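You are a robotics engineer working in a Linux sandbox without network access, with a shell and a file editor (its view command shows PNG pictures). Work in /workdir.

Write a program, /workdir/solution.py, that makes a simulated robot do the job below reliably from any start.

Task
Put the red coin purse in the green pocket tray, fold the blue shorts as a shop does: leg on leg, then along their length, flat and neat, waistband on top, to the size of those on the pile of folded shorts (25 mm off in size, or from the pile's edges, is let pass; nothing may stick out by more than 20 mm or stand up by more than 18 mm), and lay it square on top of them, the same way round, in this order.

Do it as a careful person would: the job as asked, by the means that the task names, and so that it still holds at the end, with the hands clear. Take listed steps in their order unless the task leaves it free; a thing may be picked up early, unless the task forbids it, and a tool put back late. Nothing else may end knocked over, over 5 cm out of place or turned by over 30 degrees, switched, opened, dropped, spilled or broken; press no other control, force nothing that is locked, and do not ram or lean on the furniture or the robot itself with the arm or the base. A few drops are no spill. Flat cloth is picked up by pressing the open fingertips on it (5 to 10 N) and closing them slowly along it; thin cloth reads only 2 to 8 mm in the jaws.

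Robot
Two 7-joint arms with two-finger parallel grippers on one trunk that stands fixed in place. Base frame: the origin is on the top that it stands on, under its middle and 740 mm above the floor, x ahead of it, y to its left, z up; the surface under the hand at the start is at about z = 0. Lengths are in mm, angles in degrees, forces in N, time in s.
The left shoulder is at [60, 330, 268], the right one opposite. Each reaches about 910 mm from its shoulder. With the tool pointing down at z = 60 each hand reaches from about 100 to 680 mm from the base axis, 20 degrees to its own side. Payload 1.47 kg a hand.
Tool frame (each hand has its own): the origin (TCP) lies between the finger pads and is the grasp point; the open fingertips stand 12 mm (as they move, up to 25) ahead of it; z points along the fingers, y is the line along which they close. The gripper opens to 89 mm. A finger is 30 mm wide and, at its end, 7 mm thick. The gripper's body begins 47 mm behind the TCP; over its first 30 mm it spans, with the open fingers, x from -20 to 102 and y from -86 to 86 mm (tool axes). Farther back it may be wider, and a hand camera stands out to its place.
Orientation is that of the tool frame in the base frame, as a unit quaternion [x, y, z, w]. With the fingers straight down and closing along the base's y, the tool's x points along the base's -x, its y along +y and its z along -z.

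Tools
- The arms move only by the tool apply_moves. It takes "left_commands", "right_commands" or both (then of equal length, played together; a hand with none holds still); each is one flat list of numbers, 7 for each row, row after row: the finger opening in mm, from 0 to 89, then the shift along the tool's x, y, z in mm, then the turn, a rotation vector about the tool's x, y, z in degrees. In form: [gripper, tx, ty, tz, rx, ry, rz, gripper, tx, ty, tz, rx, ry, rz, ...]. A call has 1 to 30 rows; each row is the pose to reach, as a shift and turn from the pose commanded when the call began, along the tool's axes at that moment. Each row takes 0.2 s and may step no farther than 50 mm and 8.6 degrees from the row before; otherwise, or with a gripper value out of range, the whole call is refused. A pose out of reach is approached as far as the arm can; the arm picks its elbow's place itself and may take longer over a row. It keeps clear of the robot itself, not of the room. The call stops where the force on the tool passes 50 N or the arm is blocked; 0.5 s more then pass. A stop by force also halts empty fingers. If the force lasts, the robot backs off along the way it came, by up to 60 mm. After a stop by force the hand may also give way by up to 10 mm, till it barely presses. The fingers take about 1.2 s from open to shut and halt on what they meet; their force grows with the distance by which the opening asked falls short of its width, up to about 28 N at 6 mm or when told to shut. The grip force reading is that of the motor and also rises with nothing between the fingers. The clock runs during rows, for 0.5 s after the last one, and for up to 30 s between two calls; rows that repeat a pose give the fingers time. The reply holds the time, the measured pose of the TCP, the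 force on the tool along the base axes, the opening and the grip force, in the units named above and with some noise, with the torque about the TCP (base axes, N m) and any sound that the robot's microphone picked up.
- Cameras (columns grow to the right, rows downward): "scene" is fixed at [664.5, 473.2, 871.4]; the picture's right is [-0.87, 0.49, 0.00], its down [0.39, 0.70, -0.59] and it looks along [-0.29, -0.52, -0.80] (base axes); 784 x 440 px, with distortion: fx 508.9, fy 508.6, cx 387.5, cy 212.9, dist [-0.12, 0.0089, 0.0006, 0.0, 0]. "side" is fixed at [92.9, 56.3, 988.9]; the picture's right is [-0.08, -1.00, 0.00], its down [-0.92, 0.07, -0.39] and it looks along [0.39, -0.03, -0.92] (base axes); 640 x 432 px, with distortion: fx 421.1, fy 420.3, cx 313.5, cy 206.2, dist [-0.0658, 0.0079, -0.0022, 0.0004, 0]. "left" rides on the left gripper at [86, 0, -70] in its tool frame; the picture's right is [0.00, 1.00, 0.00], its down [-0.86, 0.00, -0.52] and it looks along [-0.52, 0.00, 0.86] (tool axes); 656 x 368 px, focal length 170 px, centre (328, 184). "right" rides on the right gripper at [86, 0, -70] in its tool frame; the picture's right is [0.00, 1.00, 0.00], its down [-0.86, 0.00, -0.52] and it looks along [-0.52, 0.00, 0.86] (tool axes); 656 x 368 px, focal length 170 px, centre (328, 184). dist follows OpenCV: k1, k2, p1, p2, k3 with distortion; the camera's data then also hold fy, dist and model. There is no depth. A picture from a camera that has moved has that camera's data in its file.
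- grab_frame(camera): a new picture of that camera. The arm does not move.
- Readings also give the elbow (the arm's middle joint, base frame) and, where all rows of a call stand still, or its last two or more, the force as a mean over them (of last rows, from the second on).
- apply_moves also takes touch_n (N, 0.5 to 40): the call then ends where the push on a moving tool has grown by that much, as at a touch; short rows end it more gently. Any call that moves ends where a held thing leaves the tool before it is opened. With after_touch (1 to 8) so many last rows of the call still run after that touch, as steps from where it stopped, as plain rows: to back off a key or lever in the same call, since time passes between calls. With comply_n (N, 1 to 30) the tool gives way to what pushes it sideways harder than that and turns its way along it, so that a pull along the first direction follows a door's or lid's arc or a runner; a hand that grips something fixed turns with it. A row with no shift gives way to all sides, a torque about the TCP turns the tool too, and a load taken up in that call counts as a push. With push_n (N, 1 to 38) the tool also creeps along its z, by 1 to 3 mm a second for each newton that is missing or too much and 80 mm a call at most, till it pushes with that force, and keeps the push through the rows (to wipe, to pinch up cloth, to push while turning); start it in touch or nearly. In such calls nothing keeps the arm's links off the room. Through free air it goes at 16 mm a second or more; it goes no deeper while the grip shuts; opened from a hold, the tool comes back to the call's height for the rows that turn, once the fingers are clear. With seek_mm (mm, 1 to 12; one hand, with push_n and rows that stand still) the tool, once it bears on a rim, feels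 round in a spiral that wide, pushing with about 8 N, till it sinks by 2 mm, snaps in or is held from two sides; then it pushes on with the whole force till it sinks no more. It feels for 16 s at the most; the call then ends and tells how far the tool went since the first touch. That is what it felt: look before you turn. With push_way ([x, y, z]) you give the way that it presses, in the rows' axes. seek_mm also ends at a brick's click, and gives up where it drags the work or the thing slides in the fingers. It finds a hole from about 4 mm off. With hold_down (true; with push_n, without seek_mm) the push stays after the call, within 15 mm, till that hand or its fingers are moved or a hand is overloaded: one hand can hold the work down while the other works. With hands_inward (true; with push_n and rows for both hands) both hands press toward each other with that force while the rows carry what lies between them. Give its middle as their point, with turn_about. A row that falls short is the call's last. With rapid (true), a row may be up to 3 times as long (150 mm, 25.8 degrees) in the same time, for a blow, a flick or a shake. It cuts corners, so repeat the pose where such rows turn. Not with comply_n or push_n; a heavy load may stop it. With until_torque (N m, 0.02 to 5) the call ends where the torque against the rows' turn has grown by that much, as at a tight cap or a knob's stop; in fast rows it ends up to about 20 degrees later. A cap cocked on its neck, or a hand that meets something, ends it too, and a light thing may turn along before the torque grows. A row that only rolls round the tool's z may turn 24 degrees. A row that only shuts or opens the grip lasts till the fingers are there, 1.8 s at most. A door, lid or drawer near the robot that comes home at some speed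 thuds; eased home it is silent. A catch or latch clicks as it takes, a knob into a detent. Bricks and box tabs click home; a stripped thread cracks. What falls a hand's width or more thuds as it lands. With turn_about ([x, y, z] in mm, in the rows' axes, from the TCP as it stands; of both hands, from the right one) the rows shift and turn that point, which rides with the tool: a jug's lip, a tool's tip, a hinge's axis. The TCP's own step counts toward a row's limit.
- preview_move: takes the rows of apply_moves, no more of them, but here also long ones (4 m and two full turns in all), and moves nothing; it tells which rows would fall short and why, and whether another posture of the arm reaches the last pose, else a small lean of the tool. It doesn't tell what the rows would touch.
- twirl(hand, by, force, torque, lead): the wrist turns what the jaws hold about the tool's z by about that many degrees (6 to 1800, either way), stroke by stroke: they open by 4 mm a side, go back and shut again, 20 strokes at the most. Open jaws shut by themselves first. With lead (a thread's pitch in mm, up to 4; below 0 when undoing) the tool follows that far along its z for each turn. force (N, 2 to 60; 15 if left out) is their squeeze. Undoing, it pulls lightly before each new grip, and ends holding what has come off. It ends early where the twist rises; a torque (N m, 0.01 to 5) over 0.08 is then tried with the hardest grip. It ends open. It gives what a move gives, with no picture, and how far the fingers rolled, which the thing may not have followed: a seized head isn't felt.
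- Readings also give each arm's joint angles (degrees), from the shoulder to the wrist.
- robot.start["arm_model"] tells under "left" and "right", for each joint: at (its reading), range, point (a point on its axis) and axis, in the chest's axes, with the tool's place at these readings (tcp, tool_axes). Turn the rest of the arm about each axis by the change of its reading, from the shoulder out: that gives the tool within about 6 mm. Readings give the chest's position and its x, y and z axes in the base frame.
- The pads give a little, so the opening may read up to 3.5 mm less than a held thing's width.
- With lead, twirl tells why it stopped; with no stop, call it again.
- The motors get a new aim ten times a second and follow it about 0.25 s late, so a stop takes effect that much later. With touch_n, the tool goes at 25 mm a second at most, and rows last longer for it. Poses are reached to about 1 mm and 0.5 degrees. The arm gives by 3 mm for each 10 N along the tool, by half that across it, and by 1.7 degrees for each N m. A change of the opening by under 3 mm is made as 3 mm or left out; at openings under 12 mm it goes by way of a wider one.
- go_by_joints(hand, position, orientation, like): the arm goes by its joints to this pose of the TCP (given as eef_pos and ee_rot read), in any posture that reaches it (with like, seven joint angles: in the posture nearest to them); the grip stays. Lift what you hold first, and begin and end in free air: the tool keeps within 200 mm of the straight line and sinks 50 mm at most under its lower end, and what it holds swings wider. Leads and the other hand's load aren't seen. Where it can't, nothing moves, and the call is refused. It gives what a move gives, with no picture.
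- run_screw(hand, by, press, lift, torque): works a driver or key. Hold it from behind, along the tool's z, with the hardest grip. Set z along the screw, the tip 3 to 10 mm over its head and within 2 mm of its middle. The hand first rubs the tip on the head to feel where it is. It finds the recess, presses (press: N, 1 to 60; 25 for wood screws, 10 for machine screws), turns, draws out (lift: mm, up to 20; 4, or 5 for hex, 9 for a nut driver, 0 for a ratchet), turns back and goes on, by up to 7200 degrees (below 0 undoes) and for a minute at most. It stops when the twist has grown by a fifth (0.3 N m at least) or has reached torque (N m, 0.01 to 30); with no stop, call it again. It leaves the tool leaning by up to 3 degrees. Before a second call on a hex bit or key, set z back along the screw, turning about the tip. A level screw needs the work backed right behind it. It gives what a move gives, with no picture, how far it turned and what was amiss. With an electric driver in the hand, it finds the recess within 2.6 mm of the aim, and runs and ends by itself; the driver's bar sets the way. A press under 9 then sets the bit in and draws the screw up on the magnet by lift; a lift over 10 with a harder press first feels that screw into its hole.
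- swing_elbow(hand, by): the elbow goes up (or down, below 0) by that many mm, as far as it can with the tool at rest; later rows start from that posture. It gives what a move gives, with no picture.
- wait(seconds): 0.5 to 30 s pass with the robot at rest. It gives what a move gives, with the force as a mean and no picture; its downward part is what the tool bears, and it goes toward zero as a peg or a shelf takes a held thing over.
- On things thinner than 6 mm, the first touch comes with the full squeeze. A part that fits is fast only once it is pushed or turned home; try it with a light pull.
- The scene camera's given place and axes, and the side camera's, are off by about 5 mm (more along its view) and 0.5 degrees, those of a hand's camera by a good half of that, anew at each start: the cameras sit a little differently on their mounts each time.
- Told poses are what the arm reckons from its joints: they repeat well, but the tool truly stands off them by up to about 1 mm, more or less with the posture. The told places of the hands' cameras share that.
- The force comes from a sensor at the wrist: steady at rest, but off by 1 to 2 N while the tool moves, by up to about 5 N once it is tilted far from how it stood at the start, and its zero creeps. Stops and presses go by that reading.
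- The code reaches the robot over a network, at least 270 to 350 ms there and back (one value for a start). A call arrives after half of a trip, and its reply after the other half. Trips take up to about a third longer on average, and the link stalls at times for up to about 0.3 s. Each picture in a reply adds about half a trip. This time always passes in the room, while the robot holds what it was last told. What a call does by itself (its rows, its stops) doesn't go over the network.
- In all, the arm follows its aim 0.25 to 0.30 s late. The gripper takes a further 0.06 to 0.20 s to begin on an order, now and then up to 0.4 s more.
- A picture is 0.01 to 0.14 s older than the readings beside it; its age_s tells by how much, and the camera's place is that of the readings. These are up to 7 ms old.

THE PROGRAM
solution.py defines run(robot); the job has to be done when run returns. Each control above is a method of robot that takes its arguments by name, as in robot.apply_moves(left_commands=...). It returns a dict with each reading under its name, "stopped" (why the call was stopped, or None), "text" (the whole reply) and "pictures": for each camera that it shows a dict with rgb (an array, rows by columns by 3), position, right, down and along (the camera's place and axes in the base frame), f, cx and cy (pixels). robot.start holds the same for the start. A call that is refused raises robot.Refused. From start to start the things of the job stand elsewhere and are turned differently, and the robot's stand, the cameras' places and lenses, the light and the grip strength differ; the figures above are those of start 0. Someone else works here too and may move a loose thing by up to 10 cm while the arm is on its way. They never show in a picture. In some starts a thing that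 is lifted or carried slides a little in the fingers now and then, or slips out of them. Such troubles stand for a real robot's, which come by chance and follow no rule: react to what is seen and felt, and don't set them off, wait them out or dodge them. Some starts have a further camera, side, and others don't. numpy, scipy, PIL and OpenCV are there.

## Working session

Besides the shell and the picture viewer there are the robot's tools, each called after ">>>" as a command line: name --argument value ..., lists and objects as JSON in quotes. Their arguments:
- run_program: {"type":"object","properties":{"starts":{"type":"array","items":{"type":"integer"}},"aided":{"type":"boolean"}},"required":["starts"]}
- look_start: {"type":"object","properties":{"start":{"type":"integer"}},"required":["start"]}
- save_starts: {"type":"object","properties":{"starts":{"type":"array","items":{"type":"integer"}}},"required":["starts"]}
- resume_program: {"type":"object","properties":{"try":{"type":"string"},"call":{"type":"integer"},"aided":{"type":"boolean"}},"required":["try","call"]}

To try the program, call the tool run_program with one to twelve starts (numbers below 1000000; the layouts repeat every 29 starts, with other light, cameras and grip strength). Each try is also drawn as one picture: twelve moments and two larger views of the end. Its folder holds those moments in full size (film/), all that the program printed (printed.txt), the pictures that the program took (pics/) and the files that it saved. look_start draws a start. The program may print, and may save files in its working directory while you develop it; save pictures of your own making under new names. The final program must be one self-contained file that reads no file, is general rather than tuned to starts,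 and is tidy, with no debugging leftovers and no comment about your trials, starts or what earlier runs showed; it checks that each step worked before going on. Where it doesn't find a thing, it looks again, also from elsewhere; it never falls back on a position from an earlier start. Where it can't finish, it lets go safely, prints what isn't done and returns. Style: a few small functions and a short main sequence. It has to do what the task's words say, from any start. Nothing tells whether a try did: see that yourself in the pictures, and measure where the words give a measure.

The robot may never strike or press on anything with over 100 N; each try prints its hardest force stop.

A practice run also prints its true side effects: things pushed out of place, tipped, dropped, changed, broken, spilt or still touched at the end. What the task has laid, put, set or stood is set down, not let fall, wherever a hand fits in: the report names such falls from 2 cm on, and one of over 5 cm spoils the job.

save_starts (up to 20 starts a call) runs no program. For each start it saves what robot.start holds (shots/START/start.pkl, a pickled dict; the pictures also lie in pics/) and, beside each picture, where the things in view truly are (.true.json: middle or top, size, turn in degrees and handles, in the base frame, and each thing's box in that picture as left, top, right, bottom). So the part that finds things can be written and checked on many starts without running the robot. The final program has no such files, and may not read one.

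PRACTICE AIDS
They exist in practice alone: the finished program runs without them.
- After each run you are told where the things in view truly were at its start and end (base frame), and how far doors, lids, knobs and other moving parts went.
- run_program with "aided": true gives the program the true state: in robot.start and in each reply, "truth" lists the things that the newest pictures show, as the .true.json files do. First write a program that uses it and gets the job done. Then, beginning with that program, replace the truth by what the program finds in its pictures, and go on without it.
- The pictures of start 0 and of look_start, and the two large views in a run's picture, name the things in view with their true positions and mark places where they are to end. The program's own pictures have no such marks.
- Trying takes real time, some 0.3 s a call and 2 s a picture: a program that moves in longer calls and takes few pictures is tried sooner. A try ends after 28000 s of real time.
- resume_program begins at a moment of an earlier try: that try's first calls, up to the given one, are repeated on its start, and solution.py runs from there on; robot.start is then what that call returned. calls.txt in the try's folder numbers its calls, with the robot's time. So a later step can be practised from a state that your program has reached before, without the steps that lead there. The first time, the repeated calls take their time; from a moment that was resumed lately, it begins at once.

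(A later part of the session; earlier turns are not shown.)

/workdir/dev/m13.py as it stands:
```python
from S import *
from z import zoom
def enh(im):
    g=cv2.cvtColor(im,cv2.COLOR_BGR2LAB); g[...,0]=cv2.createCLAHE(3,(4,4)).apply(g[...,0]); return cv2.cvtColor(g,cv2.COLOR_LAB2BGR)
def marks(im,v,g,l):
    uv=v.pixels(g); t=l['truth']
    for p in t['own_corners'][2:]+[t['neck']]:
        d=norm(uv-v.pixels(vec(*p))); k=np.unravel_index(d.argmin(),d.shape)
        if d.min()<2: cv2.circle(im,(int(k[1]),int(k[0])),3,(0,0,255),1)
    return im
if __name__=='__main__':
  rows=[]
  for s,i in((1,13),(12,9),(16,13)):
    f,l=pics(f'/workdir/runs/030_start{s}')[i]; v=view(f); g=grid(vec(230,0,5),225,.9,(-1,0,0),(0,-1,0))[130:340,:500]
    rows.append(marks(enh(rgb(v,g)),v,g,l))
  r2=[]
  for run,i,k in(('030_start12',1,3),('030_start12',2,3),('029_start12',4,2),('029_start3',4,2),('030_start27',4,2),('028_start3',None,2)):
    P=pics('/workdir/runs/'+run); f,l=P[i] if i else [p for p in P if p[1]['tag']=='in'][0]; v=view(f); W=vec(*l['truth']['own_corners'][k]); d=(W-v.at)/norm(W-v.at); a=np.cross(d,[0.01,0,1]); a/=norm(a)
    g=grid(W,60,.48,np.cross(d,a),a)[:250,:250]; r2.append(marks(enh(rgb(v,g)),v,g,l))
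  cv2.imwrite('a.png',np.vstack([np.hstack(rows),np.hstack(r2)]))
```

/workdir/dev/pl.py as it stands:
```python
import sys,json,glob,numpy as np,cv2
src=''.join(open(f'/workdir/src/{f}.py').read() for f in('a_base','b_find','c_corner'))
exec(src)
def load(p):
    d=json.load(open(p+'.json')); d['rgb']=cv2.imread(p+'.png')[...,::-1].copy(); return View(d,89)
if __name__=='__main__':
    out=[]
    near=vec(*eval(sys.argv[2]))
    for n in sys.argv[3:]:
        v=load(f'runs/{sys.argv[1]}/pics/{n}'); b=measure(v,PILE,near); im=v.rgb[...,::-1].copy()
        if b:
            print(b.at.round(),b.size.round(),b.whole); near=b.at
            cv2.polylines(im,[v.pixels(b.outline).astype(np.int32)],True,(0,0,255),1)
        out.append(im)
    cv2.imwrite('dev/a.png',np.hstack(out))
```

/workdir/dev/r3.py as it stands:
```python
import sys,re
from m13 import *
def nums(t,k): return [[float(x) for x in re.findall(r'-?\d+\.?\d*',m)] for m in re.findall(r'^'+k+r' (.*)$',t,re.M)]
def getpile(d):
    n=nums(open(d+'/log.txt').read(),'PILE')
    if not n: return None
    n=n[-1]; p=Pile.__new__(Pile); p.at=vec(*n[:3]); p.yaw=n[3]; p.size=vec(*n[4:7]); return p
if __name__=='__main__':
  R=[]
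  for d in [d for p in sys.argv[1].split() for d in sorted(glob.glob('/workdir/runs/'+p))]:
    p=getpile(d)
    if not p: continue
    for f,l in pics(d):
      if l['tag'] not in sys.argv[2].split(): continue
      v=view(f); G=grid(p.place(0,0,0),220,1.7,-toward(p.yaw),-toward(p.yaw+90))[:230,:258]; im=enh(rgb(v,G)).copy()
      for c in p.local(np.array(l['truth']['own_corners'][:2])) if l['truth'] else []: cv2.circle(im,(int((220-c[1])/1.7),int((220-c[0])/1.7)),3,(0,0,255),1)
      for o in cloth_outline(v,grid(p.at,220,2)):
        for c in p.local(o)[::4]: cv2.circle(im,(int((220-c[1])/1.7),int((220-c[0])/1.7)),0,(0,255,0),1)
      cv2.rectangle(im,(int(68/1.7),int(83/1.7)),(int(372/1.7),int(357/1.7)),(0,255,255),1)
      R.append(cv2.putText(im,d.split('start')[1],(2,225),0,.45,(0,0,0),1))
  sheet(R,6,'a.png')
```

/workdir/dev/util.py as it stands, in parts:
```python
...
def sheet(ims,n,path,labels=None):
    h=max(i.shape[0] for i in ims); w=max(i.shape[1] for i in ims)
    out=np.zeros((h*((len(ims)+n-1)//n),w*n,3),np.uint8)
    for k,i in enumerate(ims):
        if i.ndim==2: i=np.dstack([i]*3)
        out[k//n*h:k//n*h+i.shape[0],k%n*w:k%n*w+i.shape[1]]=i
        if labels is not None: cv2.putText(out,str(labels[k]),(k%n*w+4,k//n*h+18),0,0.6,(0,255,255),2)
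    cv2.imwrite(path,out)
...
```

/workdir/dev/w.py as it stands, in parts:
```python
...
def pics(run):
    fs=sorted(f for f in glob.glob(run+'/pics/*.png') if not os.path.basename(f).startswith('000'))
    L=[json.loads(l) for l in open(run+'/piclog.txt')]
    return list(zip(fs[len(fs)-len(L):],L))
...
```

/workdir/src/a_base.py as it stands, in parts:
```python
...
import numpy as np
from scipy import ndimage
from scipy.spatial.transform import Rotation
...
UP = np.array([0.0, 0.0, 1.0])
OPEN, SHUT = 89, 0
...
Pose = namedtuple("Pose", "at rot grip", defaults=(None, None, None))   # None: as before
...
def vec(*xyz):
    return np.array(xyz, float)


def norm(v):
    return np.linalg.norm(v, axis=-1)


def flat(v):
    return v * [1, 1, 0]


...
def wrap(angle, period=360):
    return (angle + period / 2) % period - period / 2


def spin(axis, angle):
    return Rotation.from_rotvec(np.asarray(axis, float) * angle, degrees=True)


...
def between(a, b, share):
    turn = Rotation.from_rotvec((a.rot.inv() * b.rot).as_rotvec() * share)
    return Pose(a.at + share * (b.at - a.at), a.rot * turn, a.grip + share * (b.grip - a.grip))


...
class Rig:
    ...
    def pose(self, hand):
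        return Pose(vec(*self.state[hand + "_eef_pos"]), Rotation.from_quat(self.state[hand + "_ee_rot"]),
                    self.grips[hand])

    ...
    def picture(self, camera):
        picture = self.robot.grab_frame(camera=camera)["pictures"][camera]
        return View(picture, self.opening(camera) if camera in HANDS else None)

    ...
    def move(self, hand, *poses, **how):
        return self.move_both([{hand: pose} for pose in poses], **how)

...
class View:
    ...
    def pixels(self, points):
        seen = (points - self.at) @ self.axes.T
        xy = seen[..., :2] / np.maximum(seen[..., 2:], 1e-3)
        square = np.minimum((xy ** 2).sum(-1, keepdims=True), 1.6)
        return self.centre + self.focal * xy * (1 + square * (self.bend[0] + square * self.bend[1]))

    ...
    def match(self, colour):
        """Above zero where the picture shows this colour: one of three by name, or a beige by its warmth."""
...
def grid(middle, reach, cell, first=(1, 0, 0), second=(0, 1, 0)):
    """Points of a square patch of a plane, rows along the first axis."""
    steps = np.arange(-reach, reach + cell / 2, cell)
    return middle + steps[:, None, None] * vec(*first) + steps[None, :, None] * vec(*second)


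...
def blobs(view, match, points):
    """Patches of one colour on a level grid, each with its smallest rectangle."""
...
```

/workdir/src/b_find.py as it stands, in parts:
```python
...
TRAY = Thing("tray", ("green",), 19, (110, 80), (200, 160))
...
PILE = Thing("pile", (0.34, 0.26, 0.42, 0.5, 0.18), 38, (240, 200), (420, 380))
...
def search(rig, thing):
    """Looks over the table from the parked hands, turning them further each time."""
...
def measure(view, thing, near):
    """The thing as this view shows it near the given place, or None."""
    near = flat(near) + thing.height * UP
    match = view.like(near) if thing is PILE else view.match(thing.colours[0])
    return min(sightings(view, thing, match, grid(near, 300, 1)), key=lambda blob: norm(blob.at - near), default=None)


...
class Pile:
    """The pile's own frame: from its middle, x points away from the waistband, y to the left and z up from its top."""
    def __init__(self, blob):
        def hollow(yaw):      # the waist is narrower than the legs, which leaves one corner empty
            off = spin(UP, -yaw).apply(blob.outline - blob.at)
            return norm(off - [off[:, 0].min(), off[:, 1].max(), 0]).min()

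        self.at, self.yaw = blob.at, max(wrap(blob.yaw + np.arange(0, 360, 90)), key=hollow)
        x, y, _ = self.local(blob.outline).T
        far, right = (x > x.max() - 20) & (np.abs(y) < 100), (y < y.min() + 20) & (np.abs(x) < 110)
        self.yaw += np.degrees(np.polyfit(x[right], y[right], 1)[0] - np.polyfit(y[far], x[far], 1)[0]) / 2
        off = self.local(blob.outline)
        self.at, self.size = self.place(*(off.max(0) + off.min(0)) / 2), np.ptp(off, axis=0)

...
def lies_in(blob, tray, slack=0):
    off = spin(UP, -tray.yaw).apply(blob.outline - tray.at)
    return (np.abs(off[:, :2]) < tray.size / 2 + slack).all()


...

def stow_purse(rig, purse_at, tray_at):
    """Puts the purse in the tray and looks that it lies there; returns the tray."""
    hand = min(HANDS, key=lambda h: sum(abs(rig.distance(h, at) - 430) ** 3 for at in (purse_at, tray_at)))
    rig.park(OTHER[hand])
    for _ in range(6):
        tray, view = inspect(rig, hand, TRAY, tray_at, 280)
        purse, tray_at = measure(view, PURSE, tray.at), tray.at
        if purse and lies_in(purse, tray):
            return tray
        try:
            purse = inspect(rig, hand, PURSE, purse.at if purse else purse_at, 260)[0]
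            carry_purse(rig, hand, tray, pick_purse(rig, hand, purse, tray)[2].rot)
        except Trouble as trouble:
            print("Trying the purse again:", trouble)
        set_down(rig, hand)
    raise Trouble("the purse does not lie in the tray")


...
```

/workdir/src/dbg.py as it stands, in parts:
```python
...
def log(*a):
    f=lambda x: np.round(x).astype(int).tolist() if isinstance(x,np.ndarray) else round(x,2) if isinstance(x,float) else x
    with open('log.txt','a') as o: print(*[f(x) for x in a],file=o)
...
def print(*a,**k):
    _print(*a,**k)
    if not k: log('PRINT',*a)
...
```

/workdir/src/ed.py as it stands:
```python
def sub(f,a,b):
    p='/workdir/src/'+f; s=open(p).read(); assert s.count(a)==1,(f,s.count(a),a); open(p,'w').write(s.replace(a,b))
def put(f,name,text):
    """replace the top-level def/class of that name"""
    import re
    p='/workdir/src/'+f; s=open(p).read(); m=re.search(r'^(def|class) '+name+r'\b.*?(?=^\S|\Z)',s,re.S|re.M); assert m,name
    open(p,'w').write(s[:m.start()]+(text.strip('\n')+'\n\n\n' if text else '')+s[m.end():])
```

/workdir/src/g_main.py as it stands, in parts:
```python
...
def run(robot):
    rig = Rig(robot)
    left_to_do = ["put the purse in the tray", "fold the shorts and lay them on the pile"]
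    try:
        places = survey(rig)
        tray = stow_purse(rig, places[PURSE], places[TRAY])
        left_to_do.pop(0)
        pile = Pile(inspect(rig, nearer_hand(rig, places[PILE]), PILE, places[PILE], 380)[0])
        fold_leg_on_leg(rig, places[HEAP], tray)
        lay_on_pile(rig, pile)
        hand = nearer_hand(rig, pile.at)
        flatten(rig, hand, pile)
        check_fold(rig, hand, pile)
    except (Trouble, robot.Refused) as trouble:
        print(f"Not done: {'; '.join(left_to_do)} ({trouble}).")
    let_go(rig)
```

```bash
cd /workdir; cat > dev/pl2.py <<'E'
import sys,os,pickle
sys.path.insert(0,'/workdir/dev')
from pl import *
TR={}
for s in range(29):
    for f in glob.glob(f'/workdir/shots/{s}/pics/*.true.json'):
        d=json.load(open(f)); d=d if isinstance(d,list) else d.get('things',d)
        for t in d:
            if 'beige' in t['name']: TR[s]=t
if not os.path.exists('/tmp/plist.pkl') or len(sys.argv)>1:
    L={}
    for r in sorted(glob.glob('/workdir/runs/*_start*')):
        try: s=int(r.split('start')[1])
        except: continue
        if s%29 not in TR: continue
        c=vec(*TR[s%29]['centre']); got=[]
        for f in sorted(glob.glob(r+'/pics/0[0-4][0-9]_*t.json')):
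            d=json.load(open(f)); p=vec(*d['position'])
            if '000_' not in f and 400<p[2]<480 and norm(flat(p-c))<150 and d['along'][2]<-.9: got.append(f[:-5])
        if got and 'resum' not in open(r+'/calls.txt').read()[:300]: L.setdefault(s,got[:2])
    pickle.dump(L,open('/tmp/plist.pkl','wb'))
L=pickle.load(open('/tmp/plist.pkl','rb')); R=[]
for s,fs in sorted(L.items()):
  for f in fs:
    t=TR[s%29]; c=vec(*t['centre']); v=load(f); b=measure(v,PILE,c+[10,-15,0])
    if not b: print(s,'none'); continue
    p=Pile(b); e=spin(UP,90-t['yaw']).apply(p.at-c); r=[*e[:2],wrap(p.yaw-t['yaw']+90),*p.size[:2]]; R.append(r)
    if not b.whole or abs(r[2])>2 or abs(r[3]-271)>6 or abs(r[4]-301)>7 or norm(e[:2]-[0,-3])>7: print(s,f[14:],b.whole,np.round(r,1))
R=np.array(R); print(len(R),np.median(R,0).round(1),R.std(0).round(1))
E
python3 dev/pl2.py
```

```text
14 067_start14/pics/004_left False [ -1.   -2.9  -1.  270.1 302. ]
16 027_start16/pics/043_left False [  3.3 -11.5  -1.3 270.8 301.7]
16 027_start16/pics/045_left True [  3.1  -9.7  -1.2 271.1 303.3]
27 027_start27/pics/026_right False [ -1.8  -1.2  -0.6 270.4 302.7]
30 102_start30/pics/028_right True [ -2.    0.9  -0.6 280.  306.2]
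121 132_start121/pics/028_left False [-2.000e-01 -5.400e+00 -3.000e-01  2.655e+02  2.984e+02]
123 132_start123/pics/029_right True [  5.   -0.9  -4.3 270.3 299.3]
127 132_start127/pics/042_right True [  2.8  -9.5  -1.4 266.5 294.9]
129 136_start129/pics/028_right False [ 11.6  -3.2 -32.5 284.4 303. ]
129 136_start129/pics/030_right True [  9.2  -0.9 -31.5 313.5 303.8]
69 [ -0.   -2.9  -0.5 271.5 302. ] [2.7 2.5 5.3 6.  2.6]
```

```bash
cd /workdir; python3 - <<'E'
import cv2,numpy as np
p='runs/136_start129/pics/'
a=[cv2.resize(cv2.imread(p+n+'.png'),(656,368)) for n in('000_scene','004_right','018_right','025_right')]
cv2.imwrite('dev/a.png',np.vstack([np.hstack(a[:2]),np.hstack(a[2:])]))
E
sed -n 5,19p runs/136_start129/log.txt | cut -c1-150
```

```text
#5   pic1 right look [[461,-562,1],[547,-464,1],[472,-391,6],[349,-478,2],[476,-455,1]] 115.0
#6 [14s t=14] pick_purse* R(413 -291 130) o=89.0 F(0 0 -0) q(-3 -14 9 148 3 45 26) 
#8   pic2 right pick_purse [[461,-562,1],[547,-464,1],[472,-391,6],[349,-478,2],[476,-455,1]] 115.0
#9 [17s t=16] pick_purse R(413 -290 51) o=81.9 F(0 0 0) q(-4 -1 10 152 0 28 28) 
#10 [19s t=18] pick_purse R(414 -291 26) o=81.9 F(0 0 0) q(-4 4 10 153 -2 23 30) 
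#11 [21s t=21] pick_purse R(414 -291 26) o=48.0 F(0 0 0) q(-4 4 10 153 -2 23 30) 
#12 [22s t=22] carry_purse R(414 -291 62) o=48.0 F(0 0 -1) q(-4 -3 10 152 1 31 28) 
#13 [37s t=33] carry_purse R(470 -54 62) o=48.0 F(0 0 -0) q(11 21 24 122 -13 39 -10) 
#14   pic3 right carry_purse [[461,-562,1],[547,-464,1],[472,-391,6],[349,-478,2],[476,-455,1]] 115.0
#15 [40s t=35] set_down 
#16 [42s t=38] set_down R(471 -53 30) o=48.0 F(0 0 0) q(12 25 22 123 -16 35 -8) stopped in row 10 (right hand): the force on the tool changed by as mu
#17 [43s t=39] set_down R(470 -53 30) o=64.0 F(-0 0 0) q(12 25 22 123 -16 35 -8) 
#18 [44s t=41] set_down R(470 -54 170) o=89.0 F(-0 0 -0) q(8 9 27 117 -5 55 -16) 
#19 [45s t=42] look* R(426 -82 201) o=89.0 F(-1 1 0) q(24 -17 10 148 6 26 -4) 
#20   pic4 right look [[461,-562,1],[547,-464,1],[472,-391,6],[349,-478,2],[476,-455,1]] 115.0
```

View /workdir/dev/a.png

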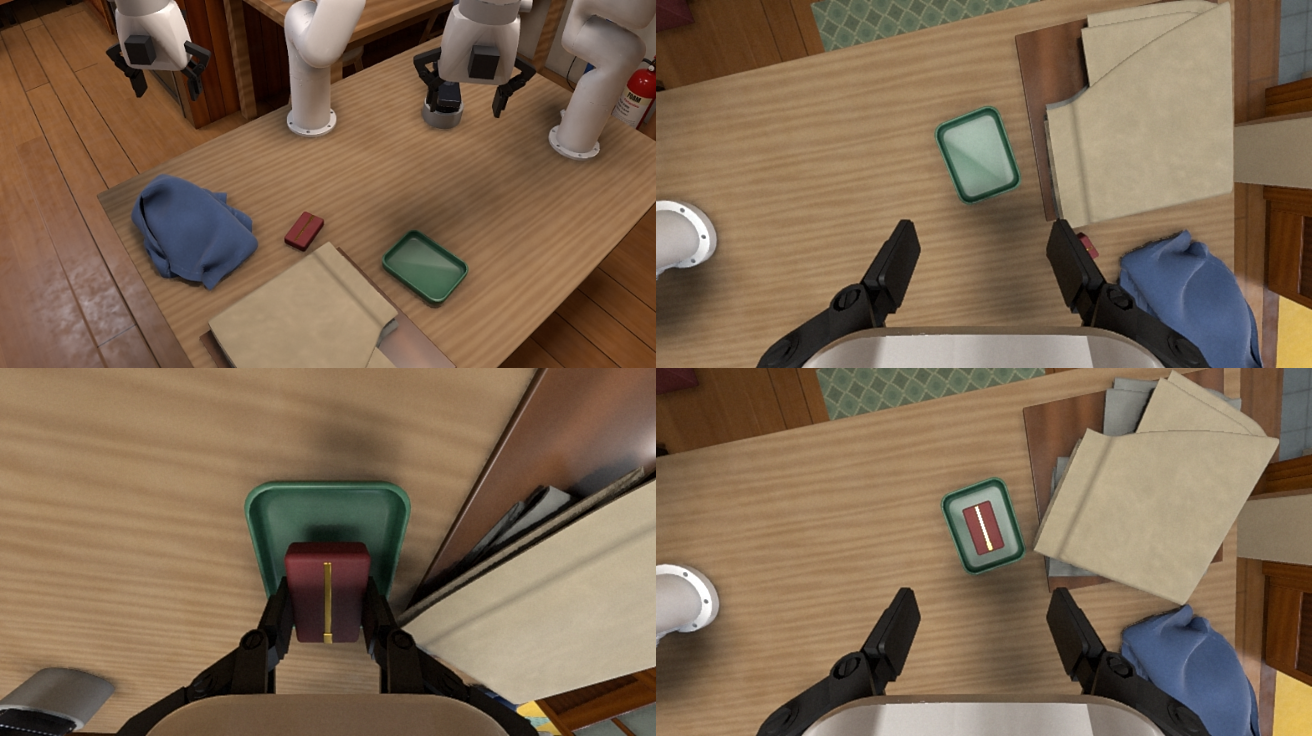

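```bash
cd /workdir; cat > dev/rt.py <<'E'
import sys
sys.path.insert(0,'/workdir/dev')
from pl import *
T=[]
for s in range(29):
    D={}
    for f in glob.glob(f'/workdir/shots/{s}/pics/*.true.json'):
        d=json.load(open(f)); d=d if isinstance(d,list) else d.get('things',d)
        for t in d: D[t['name']]=t
    im=np.full((200,260,3),255,np.uint8)
    g=lambda k:next((t for n,t in D.items() if k in n),None)
    pu,tr,pi=g('purse'),g('green'),g('beige')
    if not(pu and tr and pi): print(s,list(D)); T.append(im); continue
    a,b,c=[flat(vec(*t['centre'])) for t in(pu,tr,pi)]; m=(a+b)/2
    P=lambda p:(int(130-(p[1]-m[1])/3.5),int(110-(p[0]-m[0])/3.5))
    for n,t in D.items():
        if 'size' in t and 'centre' in t and max(t['size'])<600:
            q=[vec(*t['centre'])+spin(UP,t.get('yaw',0)).apply([i*t['size'][0]/2,j*t['size'][1]/2,0]) for i,j in((1,1),(1,-1),(-1,-1),(-1,1))]
            col=(0,0,255) if 'purse' in n else (0,160,0) if 'green' in n else (255,0,0) if 'blue' in n else (120,120,120)
            cv2.polylines(im,[np.array([P(x) for x in q])],True,col)
    for y in(330,-330): cv2.circle(im,P((60,y)),18,(0,0,0))
    off=np.linspace(a,b,7)-c; off[1:-1]*=np.maximum(1,270/norm(off[1:-1]))[:,None]
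    cv2.polylines(im,[np.array([P(x) for x in off+c])],False,(0,0,0)); cv2.putText(im,str(s),(3,14),0,.5,(0,0,0)); im[0]=im[:,0]=0; T.append(im)
T.append(T[-1]*0)
cv2.imwrite('dev/a.png',np.vstack([np.hstack(T[i:i+6]) for i in range(0,30,6)]))
E
python3 dev/rt.py
```

```text
9 ['red coin purse', 'din dish', 'blue shorts', 'green pocket tray']
22 ['red coin purse', 'din dish', 'blue shorts', 'green pocket tray']
25 ['red coin purse', 'din dish', 'blue shorts', 'green pocket tray']
```

View /workdir/dev/a.png

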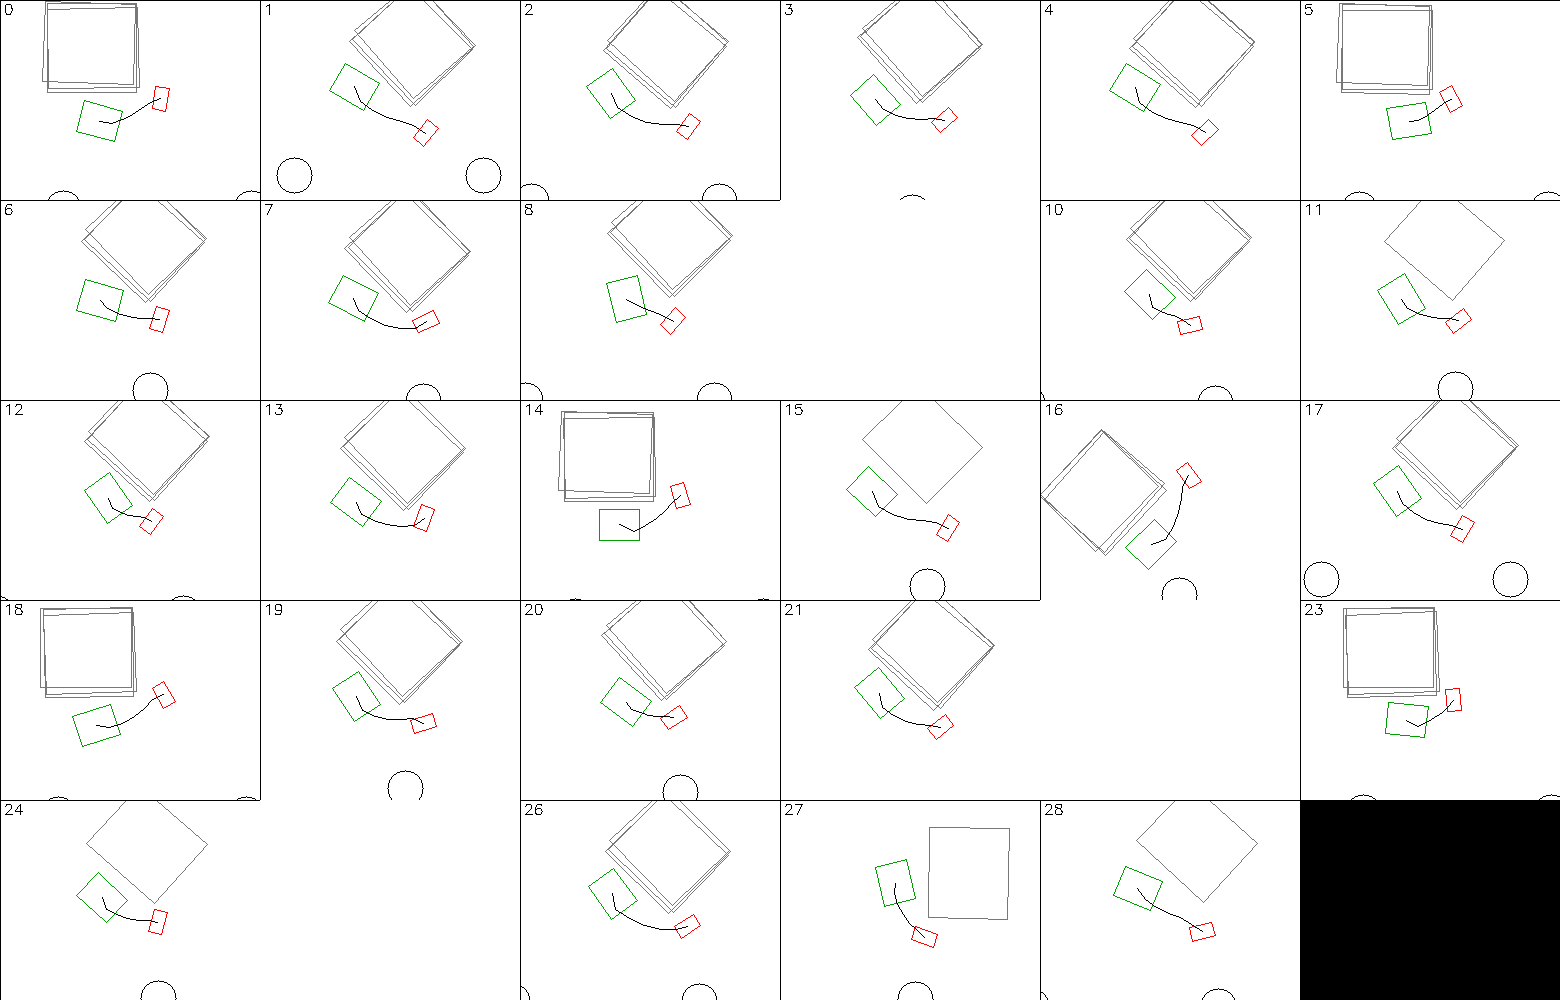

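```bash
cd /workdir/src; python3 - <<'E'
from ed import *
put('b_find.py','carry_purse','''
def carry_purse(rig, hand, tray, rot, pile_at):
    """Carries the purse low and round the pile to the tray; if the tray has moved, it goes back to where it lay."""
    lifted = Pose(rig.pose(hand).at + 40 * UP, rig.pose(hand).rot, SHUT)
    way = [between(lifted, Pose(flat(tray.at) + lifted.at * UP, rot, SHUT), share) for share in np.linspace(0, 1, 6)]
    for i in range(1, 5):
        out = flat(way[i].at - pile_at)
        way[i] = way[i]._replace(at=way[i].at + out * max(290 / norm(out) - 1, 0))
    rig.move(hand, lifted, step=15)
    blocked = rig.move(hand, *way[1:], step=20, touch_n=8)
    view = rig.picture(hand)
    seen = blobs(view, view.match("green"), grid(tray.at, 130, 1))
    if blocked or not seen or not lies_in(seen[0], tray, 16):
        passed = np.argmin([norm(pose.at - rig.pose(hand).at) for pose in way])
        rig.move(hand, *way[max(passed - 1, 0)::-1], step=20)
''')
sub('b_find.py','def stow_purse(rig, purse_at, tray_at):','def stow_purse(rig, purse_at, tray_at, pile_at):')
sub('b_find.py','tray)[2].rot)','tray)[2].rot, pile_at)')
sub('g_main.py','places[TRAY])','places[TRAY], places[PILE])')
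sub('b_find.py','''        far, right = (x > x.max() - 20) & (np.abs(y) < 100), (y < y.min() + 20) & (np.abs(x) < 110)
        self.yaw += np.degrees(np.polyfit(x[right], y[right], 1)[0] - np.polyfit(y[far], x[far], 1)[0]) / 2
''','''        far, right = (x > 90) & (np.abs(y) < 100), (y < -90) & (np.abs(x) < 110)
        self.yaw += np.degrees(stats.theilslopes(y[right], x[right])[0] - stats.theilslopes(x[far], y[far])[0]) / 2
''')
sub('a_base.py','from scipy import ndimage','from scipy import ndimage, stats')
E
cd ..; python3 dev/pl2.py; python3 dev/pl.py 132_start123 '586,-278,38' 029_right; cp dev/a.png /tmp/b.png;  python3 dev/pl.py 102_start30 '517,-83,38' 028_right; python3 -c "
import cv2,numpy as np; cv2.imwrite('/workdir/dev/a.png',np.hstack([cv2.resize(cv2.imread(p)[40:270,200:460],None,fx=2,fy=2) for p in('/tmp/b.png','/workdir/dev/a.png')]))"
```

```text
14 067_start14/pics/004_left False [ -1.   -2.6  -0.7 270.7 301.6]
16 027_start16/pics/043_left False [  3.3 -11.5  -1.3 270.8 301.7]
16 027_start16/pics/045_left True [  3.1  -9.6  -1.2 271.1 303.2]
27 027_start27/pics/026_right False [ -1.8  -1.1  -0.5 270.6 302.6]
30 102_start30/pics/028_right True [ -2.    1.   -0.5 280.2 306.1]
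58 108_start58/pics/027_left True [ -0.5  -3.3  -0.5 264.7 297.2]
121 132_start121/pics/028_left False [  0.  -5.   0. 266. 298.]
123 132_start123/pics/029_right True [  5.   -0.9  -4.3 270.3 299.3]
127 132_start127/pics/042_right True [  2.8  -9.4  -1.3 266.8 294.8]
129 136_start129/pics/028_right False [ 11.7  -3.6 -32.7 284.3 303.2]
129 136_start129/pics/030_right True [ 10.   -2.2 -32.4 313.2 305. ]
69 [  0.   -3.   -0.5 271.6 302. ] [2.7 2.5 5.4 6.  2.7]
[ 588. -283.   38.] [300. 269.] True
[515. -82.  38.] [308. 277.] True
```

View /workdir/dev/a.png

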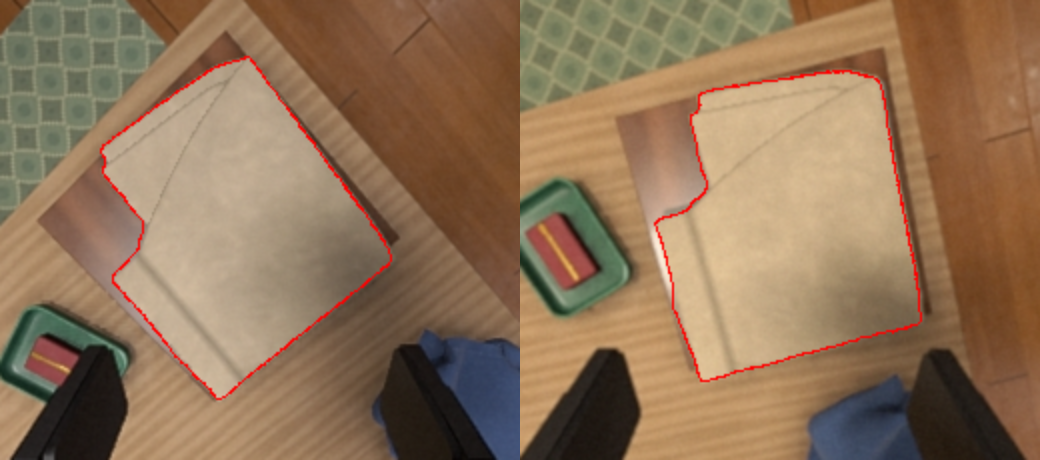

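```bash
cd /workdir; grep -E "draw_out|release|lay_on|hang_true|rock|plan" runs/136_start137/log.txt | tail -5 | cut -c1-260;  grep -E "draw_out|release|lay_on|hang_true|rock|plan|!" runs/136_start143/log.txt | tail -4 | cut -c1-300; grep -E "flatten" runs/136_start1{28,41,33}/log.txt | cut -c1-200; grep -h -E "^(END|SEEN)" runs/136_*/log.txt
```

```text
#104 [1090s t=247] lay_on_pile L(556 -257 79) o=6.5 F(-2 -1 -2) q(-99 -80 104 64 -81 -34 55) R(487 -405 72) o=8.1 F(1 3 1) q(6 6 -27 146 87 37 -44) 
#105 [1120s t=251] draw_out R(436 -445 172) o=22.0 F(0 -0 0) q(-1 -18 -23 148 17 40 18) 
#106 [1139s t=253] release R(603 -344 104) o=13.9 F(1 -0 0) q(7 16 -11 124 34 29 22) 
#107 [1159s t=256] release R(604 -344 81) o=13.9 F(1 -0 2) q(6 19 -9 124 38 26 19) stopped in row 8 (right hand): the force on the tool changed by as much as was asked; the commanded 
#108 [1180s t=258] draw_out L(508 -219 83) o=22.0 F(-0 1 -1) q(-114 -84 88 30 -91 -64 86) 
#142 [1174s t=301] rock L(481 77 515) o=7.3 F(-1 -1 -0) q(2 -36 26 132 23 19 -62) R(482 -64 602) o=5.9 F(-0 2 -1) q(40 4 -18 58 18 96 65) 
#143 [1194s t=304] rock L(488 102 568) o=7.3 F(-1 -1 -1) q(-41 -59 58 142 21 -23 -46) R(488 -54 608) o=5.9 F(-0 1 1) q(42 -10 -19 83 30 72 41) 
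#144 [1236s t=310] hang_true L(619 -338 518) o=7.3 F(-22 2 -10) q(50 67 6 20 8 1 -87) R(493 -352 564) o=7.6 F(19 -0 8) q(-2 -34 4 114 -16 55 112) 
      ! ['left hand out of reach, approached as far as the arm can: row 15 (row 15: the arm is stretched; short by 19.0 mm and 2.0 degrees)']
runs/136_start128/log.txt:#108 [1203s t=260] flatten* R(711 -295 196) o=88.8 F(-0 -1 -0) q(4 28 4 90 -21 51 61) 
runs/136_start128/log.txt:#110 [1207s t=262] flatten R(762 -281 115) o=22.1 F(-0 -0 -1) q(7 44 2 77 -22 48 63) 
runs/136_start128/log.txt:#111 [1216s t=266] flatten R(763 -281 64) o=22.3 F(-2 -0 5) q(7 48 1 77 -23 44 65) 
runs/136_start128/log.txt:#112 [1259s t=273] flatten R(762 -281 111) o=22.1 F(-0 0 -0) q(6 44 2 77 -23 48 63) 
runs/136_start128/log.txt:#113 [1288s t=280] flatten R(650 -361 73) o=22.1 F(0 -0 2) q(-2 27 1 113 -29 28 65) 
runs/136_start128/log.txt:#114 [1342s t=287] flatten R(743 -260 74) o=22.8 F(-3 -0 12) q(7 44 3 84 -27 42 69) 
runs/136_start128/log.txt:#115 [1393s t=294] flatten R(745 -208 103) o=21.6 F(-0 0 -0) q(12 45 4 77 -25 50 71) 
runs/136_start128/log.txt:#116 [1434s t=301] flatten R(660 -308 75) o=22.3 F(-4 -0 14) q(5 28 0 110 -30 31 71) 
runs/136_start128/log.txt:#117 [1461s t=304] flatten R(625 -343 102) o=20.5 F(-0 0 -1) q(1 20 0 118 -27 31 65) 
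runs/136_start128/log.txt:#118 [1463s t=306] flatten R(628 -341 197) o=82.3 F(-0 0 -0) q(1 11 2 114 -21 43 59) 
runs/136_start141/log.txt:#109 [1147s t=258] flatten* R(739 -339 196) o=88.4 F(-0 0 0) q(-32 35 40 89 -30 45 15) 
runs/136_start141/log.txt:#111 [1148s t=261] flatten R(792 -325 116) o=22.0 F(0 -0 1) q(-22 50 33 76 -35 43 17) 
runs/136_start141/log.txt:#112 [1166s t=265] flatten R(795 -328 72) o=22.0 F(-0 -1 3) q(-21 54 30 76 -36 37 18) stopped in row 12 (right hand): the force on the tool changed by as much as was asked; t
runs/136_start141/log.txt:#113 [1206s t=273] flatten R(791 -326 120) o=22.0 F(-0 0 -0) q(-22 50 33 75 -34 44 16) 
runs/136_start141/log.txt:#114 [1240s t=280] flatten R(678 -403 81) o=22.0 F(-0 0 2) q(-40 34 34 110 -34 24 14) 
runs/136_start141/log.txt:#115 [1286s t=287] flatten R(771 -306 76) o=22.0 F(-2 -0 6) q(-21 49 30 84 -37 35 22) 
runs/136_start141/log.txt:#116 [1325s t=294] flatten R(779 -252 115) o=22.0 F(-0 -0 0) q(-15 48 31 78 -35 42 24) 
runs/136_start141/log.txt:#117 [1358s t=301] flatten R(687 -349 77) o=22.0 F(-2 1 8) q(-32 35 31 108 -36 24 21) 
runs/136_start141/log.txt:#118 [1379s t=305] flatten R(654 -384 117) o=22.0 F(-0 0 0) q(-43 26 38 115 -29 26 12) 
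runs/136_start141/log.txt:#119 [1381s t=306] flatten R(656 -382 196) o=88.4 F(-0 -0 0) q(-50 19 47 112 -20 36 6) 
runs/136_start133/log.txt:#124 [1346s t=298] flatten* R(560 -228 196) o=88.8 F(-1 -0 1) q(16 3 1 122 -24 46 76) 
runs/136_start133/log.txt:#126 [1349s t=300] flatten R(614 -214 116) o=22.1 F(-0 -0 1) q(16 20 -0 114 -28 39 80) 
runs/136_start133/log.txt:#127 [1364s t=304] flatten R(614 -215 69) o=22.1 F(-1 -1 3) q(17 25 -2 115 -31 34 84) stopped in row 12 (right hand): the force on the tool changed by as much as was asked; t
runs/136_start133/log.txt:#128 [1400s t=311] flatten R(612 -216 118) o=22.1 F(-0 -1 0) q(18 19 -2 115 -27 38 79) 
runs/136_start133/log.txt:#129 [1434s t=318] flatten R(500 -291 78) o=22.1 F(-1 -0 2) q(13 5 -5 143 -39 24 86) 
runs/136_start133/log.txt:#130 [1470s t=324] flatten R(593 -194 73) o=22.1 F(-2 -1 8) q(20 23 -1 118 -32 34 87) 
runs/136_start133/log.txt:#131 [1505s t=332] flatten R(600 -142 115) o=22.1 F(-0 -0 0) q(22 23 3 110 -28 44 88) 
runs/136_start133/log.txt:#132 [1536s t=339] flatten R(510 -238 75) o=22.1 F(-3 -1 12) q(18 8 -2 138 -38 27 92) 
runs/136_start133/log.txt:#133 [1555s t=342] flatten R(476 -273 114) o=22.1 F(-1 -0 1) q(15 -4 -3 146 -34 31 83) 
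runs/136_start133/log.txt:#134 [1556s t=344] flatten R(477 -273 195) o=66.7 F(-1 -0 0) q(17 -14 -2 141 -25 44 73) 
END [[-87, 97, 11], [-19, 92, 7], [-150, 36, 9], [-147, 43, -9], [-149, -136, 3]] box [-149, -136] [129, 130] top 72.0
SEEN [-146, -157] [140, 131]
END [[-70, 146, 1], [-4, 135, 1], [-135, 34, 14], [-143, 44, -3], [-135, -136, 5]] box [-133, -141] [134, 154] top 69.0
SEEN [-139, -142] [139, 166]
END [[-71, 135, 12], [-23, 135, 2], [-141, 42, 14], [-153, 35, -9], [-155, -138, 7]] box [-155, -147] [131, 137] top 69.0
SEEN [-148, -150] [140, 160]
END [[-47, 163, 1], [7, 146, 4], [-110, 45, 16], [-128, 49, 1], [-130, -134, 9]] box [-130, -134] [159, 177] top 73.0
SEEN [-126, -137] [154, 175]
END [[-87, 123, 13], [-23, 126, 1], [-151, 38, 10], [-152, 37, -12], [-153, -141, 7]] box [-153, -152] [109, 129] top 78.0
SEEN [-147, -154] [119, 152]
END [[-70, 115, 7], [-13, 132, 2], [-136, 35, 19], [-136, 37, 3], [-138, -143, 12]] box [-138, -143] [150, 124] top 80.0
SEEN [-140, -147] [144, 154]
END [[-104, 41, 1], [-35, 125, 2], [-130, 33, 22], [-112, 38, 14], [-126, -142, 3]] box [-126, -160] [116, 145] top 74.0
SEEN [-136, -161] [129, 154]
```

```bash
cd /workdir; grep -n -A3 -E "^#108" runs/136_start137/log.txt | cut -c1-330; grep -E "^#(9[0-9]|10[0-4]) .*L\(" runs/136_start137/log.txt | sed -E 's/ \[[0-9]+s t=[0-9]+\]//' | cut -c1-100; for s in 118 120 122 126 128 133 141; do grep -E "draw_out L" runs/136_start$s/log.txt | cut -c18-; done
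```

```text
127:#108 [1180s t=258] draw_out L(508 -219 83) o=22.0 F(-0 1 -1) q(-114 -84 88 30 -91 -64 86) 
128-      ! ['left hand out of reach, approached as far as the arm can: row 6 (row 6: the arm is stretched; short by 24.0 mm and 1.0 degrees)']
129-PRINT Not done: fold the shorts and lay them on the pile (a hand could not reach its place).
130-#109 [1203s t=261] let_go L(507 -218 104) o=88.7 F(-1 1 -1) q(-116 -83 87 25 -92 -66 88) R(604 -344 120) o=88.7 F(0 -0 0) q(8 14 -12 123 32 32 24) 
#90 hang_true L(680 -193 513) o=6.5 F(-6 -0 -3) q(-112 -51 142 58 62 -19 -103) R(569 -302 552) o=8.1
#91 raise_elbows L(680 -192 514) o=6.5 F(-6 -0 -2) q(-112 -51 142 58 62 -19 -103) 
#95 hang_true L(675 -188 511) o=6.5 F(-5 -1 -2) q(-112 -48 146 62 59 -22 -102) R(570 -304 552) o=8.1
#96 raise_elbows L(675 -188 511) o=6.5 F(-5 -0 -3) q(-112 -48 146 62 59 -22 -102) 
#100 lay_on_pile L(629 -321 298) o=6.5 F(0 0 -3) q(-100 -102 68 53 57 17 -35) R(606 -490 304) o=8.1 
#101 raise_elbows L(629 -321 299) o=6.5 F(0 -0 -3) q(-104 -67 126 52 -70 21 31) 
#104 lay_on_pile L(556 -257 79) o=6.5 F(-2 -1 -2) q(-99 -80 104 64 -81 -34 55) R(487 -405 72) o=8.1 
] draw_out L(440 -15 178) o=22.1 F(0 -0 -1) q(-40 -19 87 140 24 13 -94) 
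 draw_out L(531 -156 163) o=22.4 F(-0 0 0) q(-109 -85 70 51 -76 -78 73) 
] draw_out L(445 -161 179) o=21.4 F(-1 1 1) q(-89 -83 74 79 -80 -80 60) 
] draw_out L(517 -113 161) o=21.6 F(0 0 -0) q(-97 -82 77 77 -82 -75 58) 
] draw_out L(508 -71 179) o=22.3 F(-2 0 0) q(-91 -19 133 122 6 16 -83) 
] draw_out L(384 -9 166) o=22.3 F(-0 -0 0) q(155 30 -100 146 54 18 -117) 
] draw_out L(543 -121 179) o=22.0 F(1 -0 1) q(-105 -83 72 62 -81 -77 65) 
```

```bash
cd /workdir; cat dev/est.py; grep -l "PICK left" runs/*/log.txt; grep -c "^EST" runs/1[0-3][0-9]_*/log.txt | grep -v ":0" | awk -F: '{s+=$2} END {print NR,s}'
```

```text
from r3 import *
for d in [d for p in sys.argv[1].split() for d in sorted(glob.glob('/workdir/runs/'+p))]:
    t=open(d+'/log.txt').read(); m=re.search(r'^PICK (\w+) (\S+)',t,re.M)
    if not m: continue
    h=m[1]; P=[l for f,l in pics(d) if l['tag']=='find_tip'][4::5]; out=[]
    for l,e in zip(P,nums(t,'EST')):
        top=vec(*l[h+'_eef_pos'])+Rotation.from_quat(l[h+'_ee_rot']).apply(24*UP); c=np.array(l['truth']['own_corners']); o=top-c[2]
        out.append('t%d: y%d r%d L%d ev%d err%d'%(e[0],heading(o),norm(flat(o)),norm(o),e[2],norm(np.array(e[3:6]))))
    print(d[14:].replace('_start',':'),h[0],m[2],' | '.join(out))
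runs/102_start45/log.txt
runs/136_start132/log.txt
54 87
```

```bash
cd /workdir; cat dev/r3.py | head -30; cat > dev/ev2.py <<'E'
from r3 import *
import pickle
exec(open('/workdir/src/d_hang.py').read())
S=[]
for d in sorted(glob.glob('/workdir/runs/1[0-9][0-9]_*')):
    try: t=open(d+'/log.txt').read()
    except: continue
    m=re.search(r'^PICK (\w+) (\S+)',t,re.M)
    if not m: continue
    h=m[1]; P=[(f,l) for f,l in pics(d) if l['tag']=='find_tip']; E=nums(t,'EST')
    if len(P)!=5*len(E): continue
    for i,e in enumerate(E):
        l=P[5*i+4][1]; top=vec(*l[h+'_eef_pos'])+Rotation.from_quat(l[h+'_ee_rot']).apply(24*UP)
        S.append((d[14:],h,e[0],top,np.array(l['truth']['own_corners'])[2],[f for f,_ in P[5*i:5*i+5]]))
pickle.dump(S,open('/tmp/tips.pkl','wb')); print(len(S),S[0])
E
cd dev; python3 ev2.py
```

```text
import sys,re
from m13 import *
def nums(t,k): return [[float(x) for x in re.findall(r'-?\d+\.?\d*',m)] for m in re.findall(r'^'+k+r' (.*)$',t,re.M)]
def getpile(d):
    n=nums(open(d+'/log.txt').read(),'PILE')
    if not n: return None
    n=n[-1]; p=Pile.__new__(Pile); p.at=vec(*n[:3]); p.yaw=n[3]; p.size=vec(*n[4:7]); return p
if __name__=='__main__':
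  R=[]
  for d in [d for p in sys.argv[1].split() for d in sorted(glob.glob('/workdir/runs/'+p))]:
    p=getpile(d)
    if not p: continue
    for f,l in pics(d):
      if l['tag'] not in sys.argv[2].split(): continue
      v=view(f); G=grid(p.place(0,0,0),220,1.7,-toward(p.yaw),-toward(p.yaw+90))[:230,:258]; im=enh(rgb(v,G)).copy()
      for c in p.local(np.array(l['truth']['own_corners'][:2])) if l['truth'] else []: cv2.circle(im,(int((220-c[1])/1.7),int((220-c[0])/1.7)),3,(0,0,255),1)
      for o in cloth_outline(v,grid(p.at,220,2)):
        for c in p.local(o)[::4]: cv2.circle(im,(int((220-c[1])/1.7),int((220-c[0])/1.7)),0,(0,255,0),1)
      cv2.rectangle(im,(int(68/1.7),int(83/1.7)),(int(372/1.7),int(357/1.7)),(0,255,255),1)
      R.append(cv2.putText(im,d.split('start')[1],(2,225),0,.45,(0,0,0),1))
  sheet(R,6,'a.png')
87 ('102_start32', 'right', 0.0, array([497.12213324, -74.79204624, 711.44115933]), array([421.,  23., 354.]), ['/workdir/runs/102_start32/pics/057_left.png', '/workdir/runs/102_start32/pics/059_left.png', '/workdir/runs/102_start32/pics/062_left.png', '/workdir/runs/102_start32/pics/064_left.png', '/workdir/runs/102_start32/pics/066_left.png'])
```

```bash
cd /workdir/dev; cat > ev3.py <<'E'
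from r3 import *
import pickle
exec(open('/workdir/src/d_hang.py').read())
S=pickle.load(open('/tmp/tips.pkl','rb')); R=[]
for n,h,turn,top,tip,fs in S:
    if not(n in('136_start132','102_start45') or n=='136_start126'): continue
    if len(R)>=30 or (n=='136_start132' and len([1 for r in R])>=25): break
    for f in fs:
        v=view(f); c=v.pixels(top-300*UP).astype(int); im=enh(v.rgb[...,::-1].copy()).copy()
        cv2.circle(im,tuple(v.pixels(tip).astype(int).tolist()),4,(0,0,255),1)
        im=cv2.getRectSubPix(im,(200,170),(float(c[0]),float(c[1]-10)))
        R.append(cv2.putText(im,n[-4:]+' t%d'%turn,(2,12),0,.4,(0,255,255),1))
sheet(R,5,'a.png')
E
python3 ev3.py
```

```text
(no output)
```

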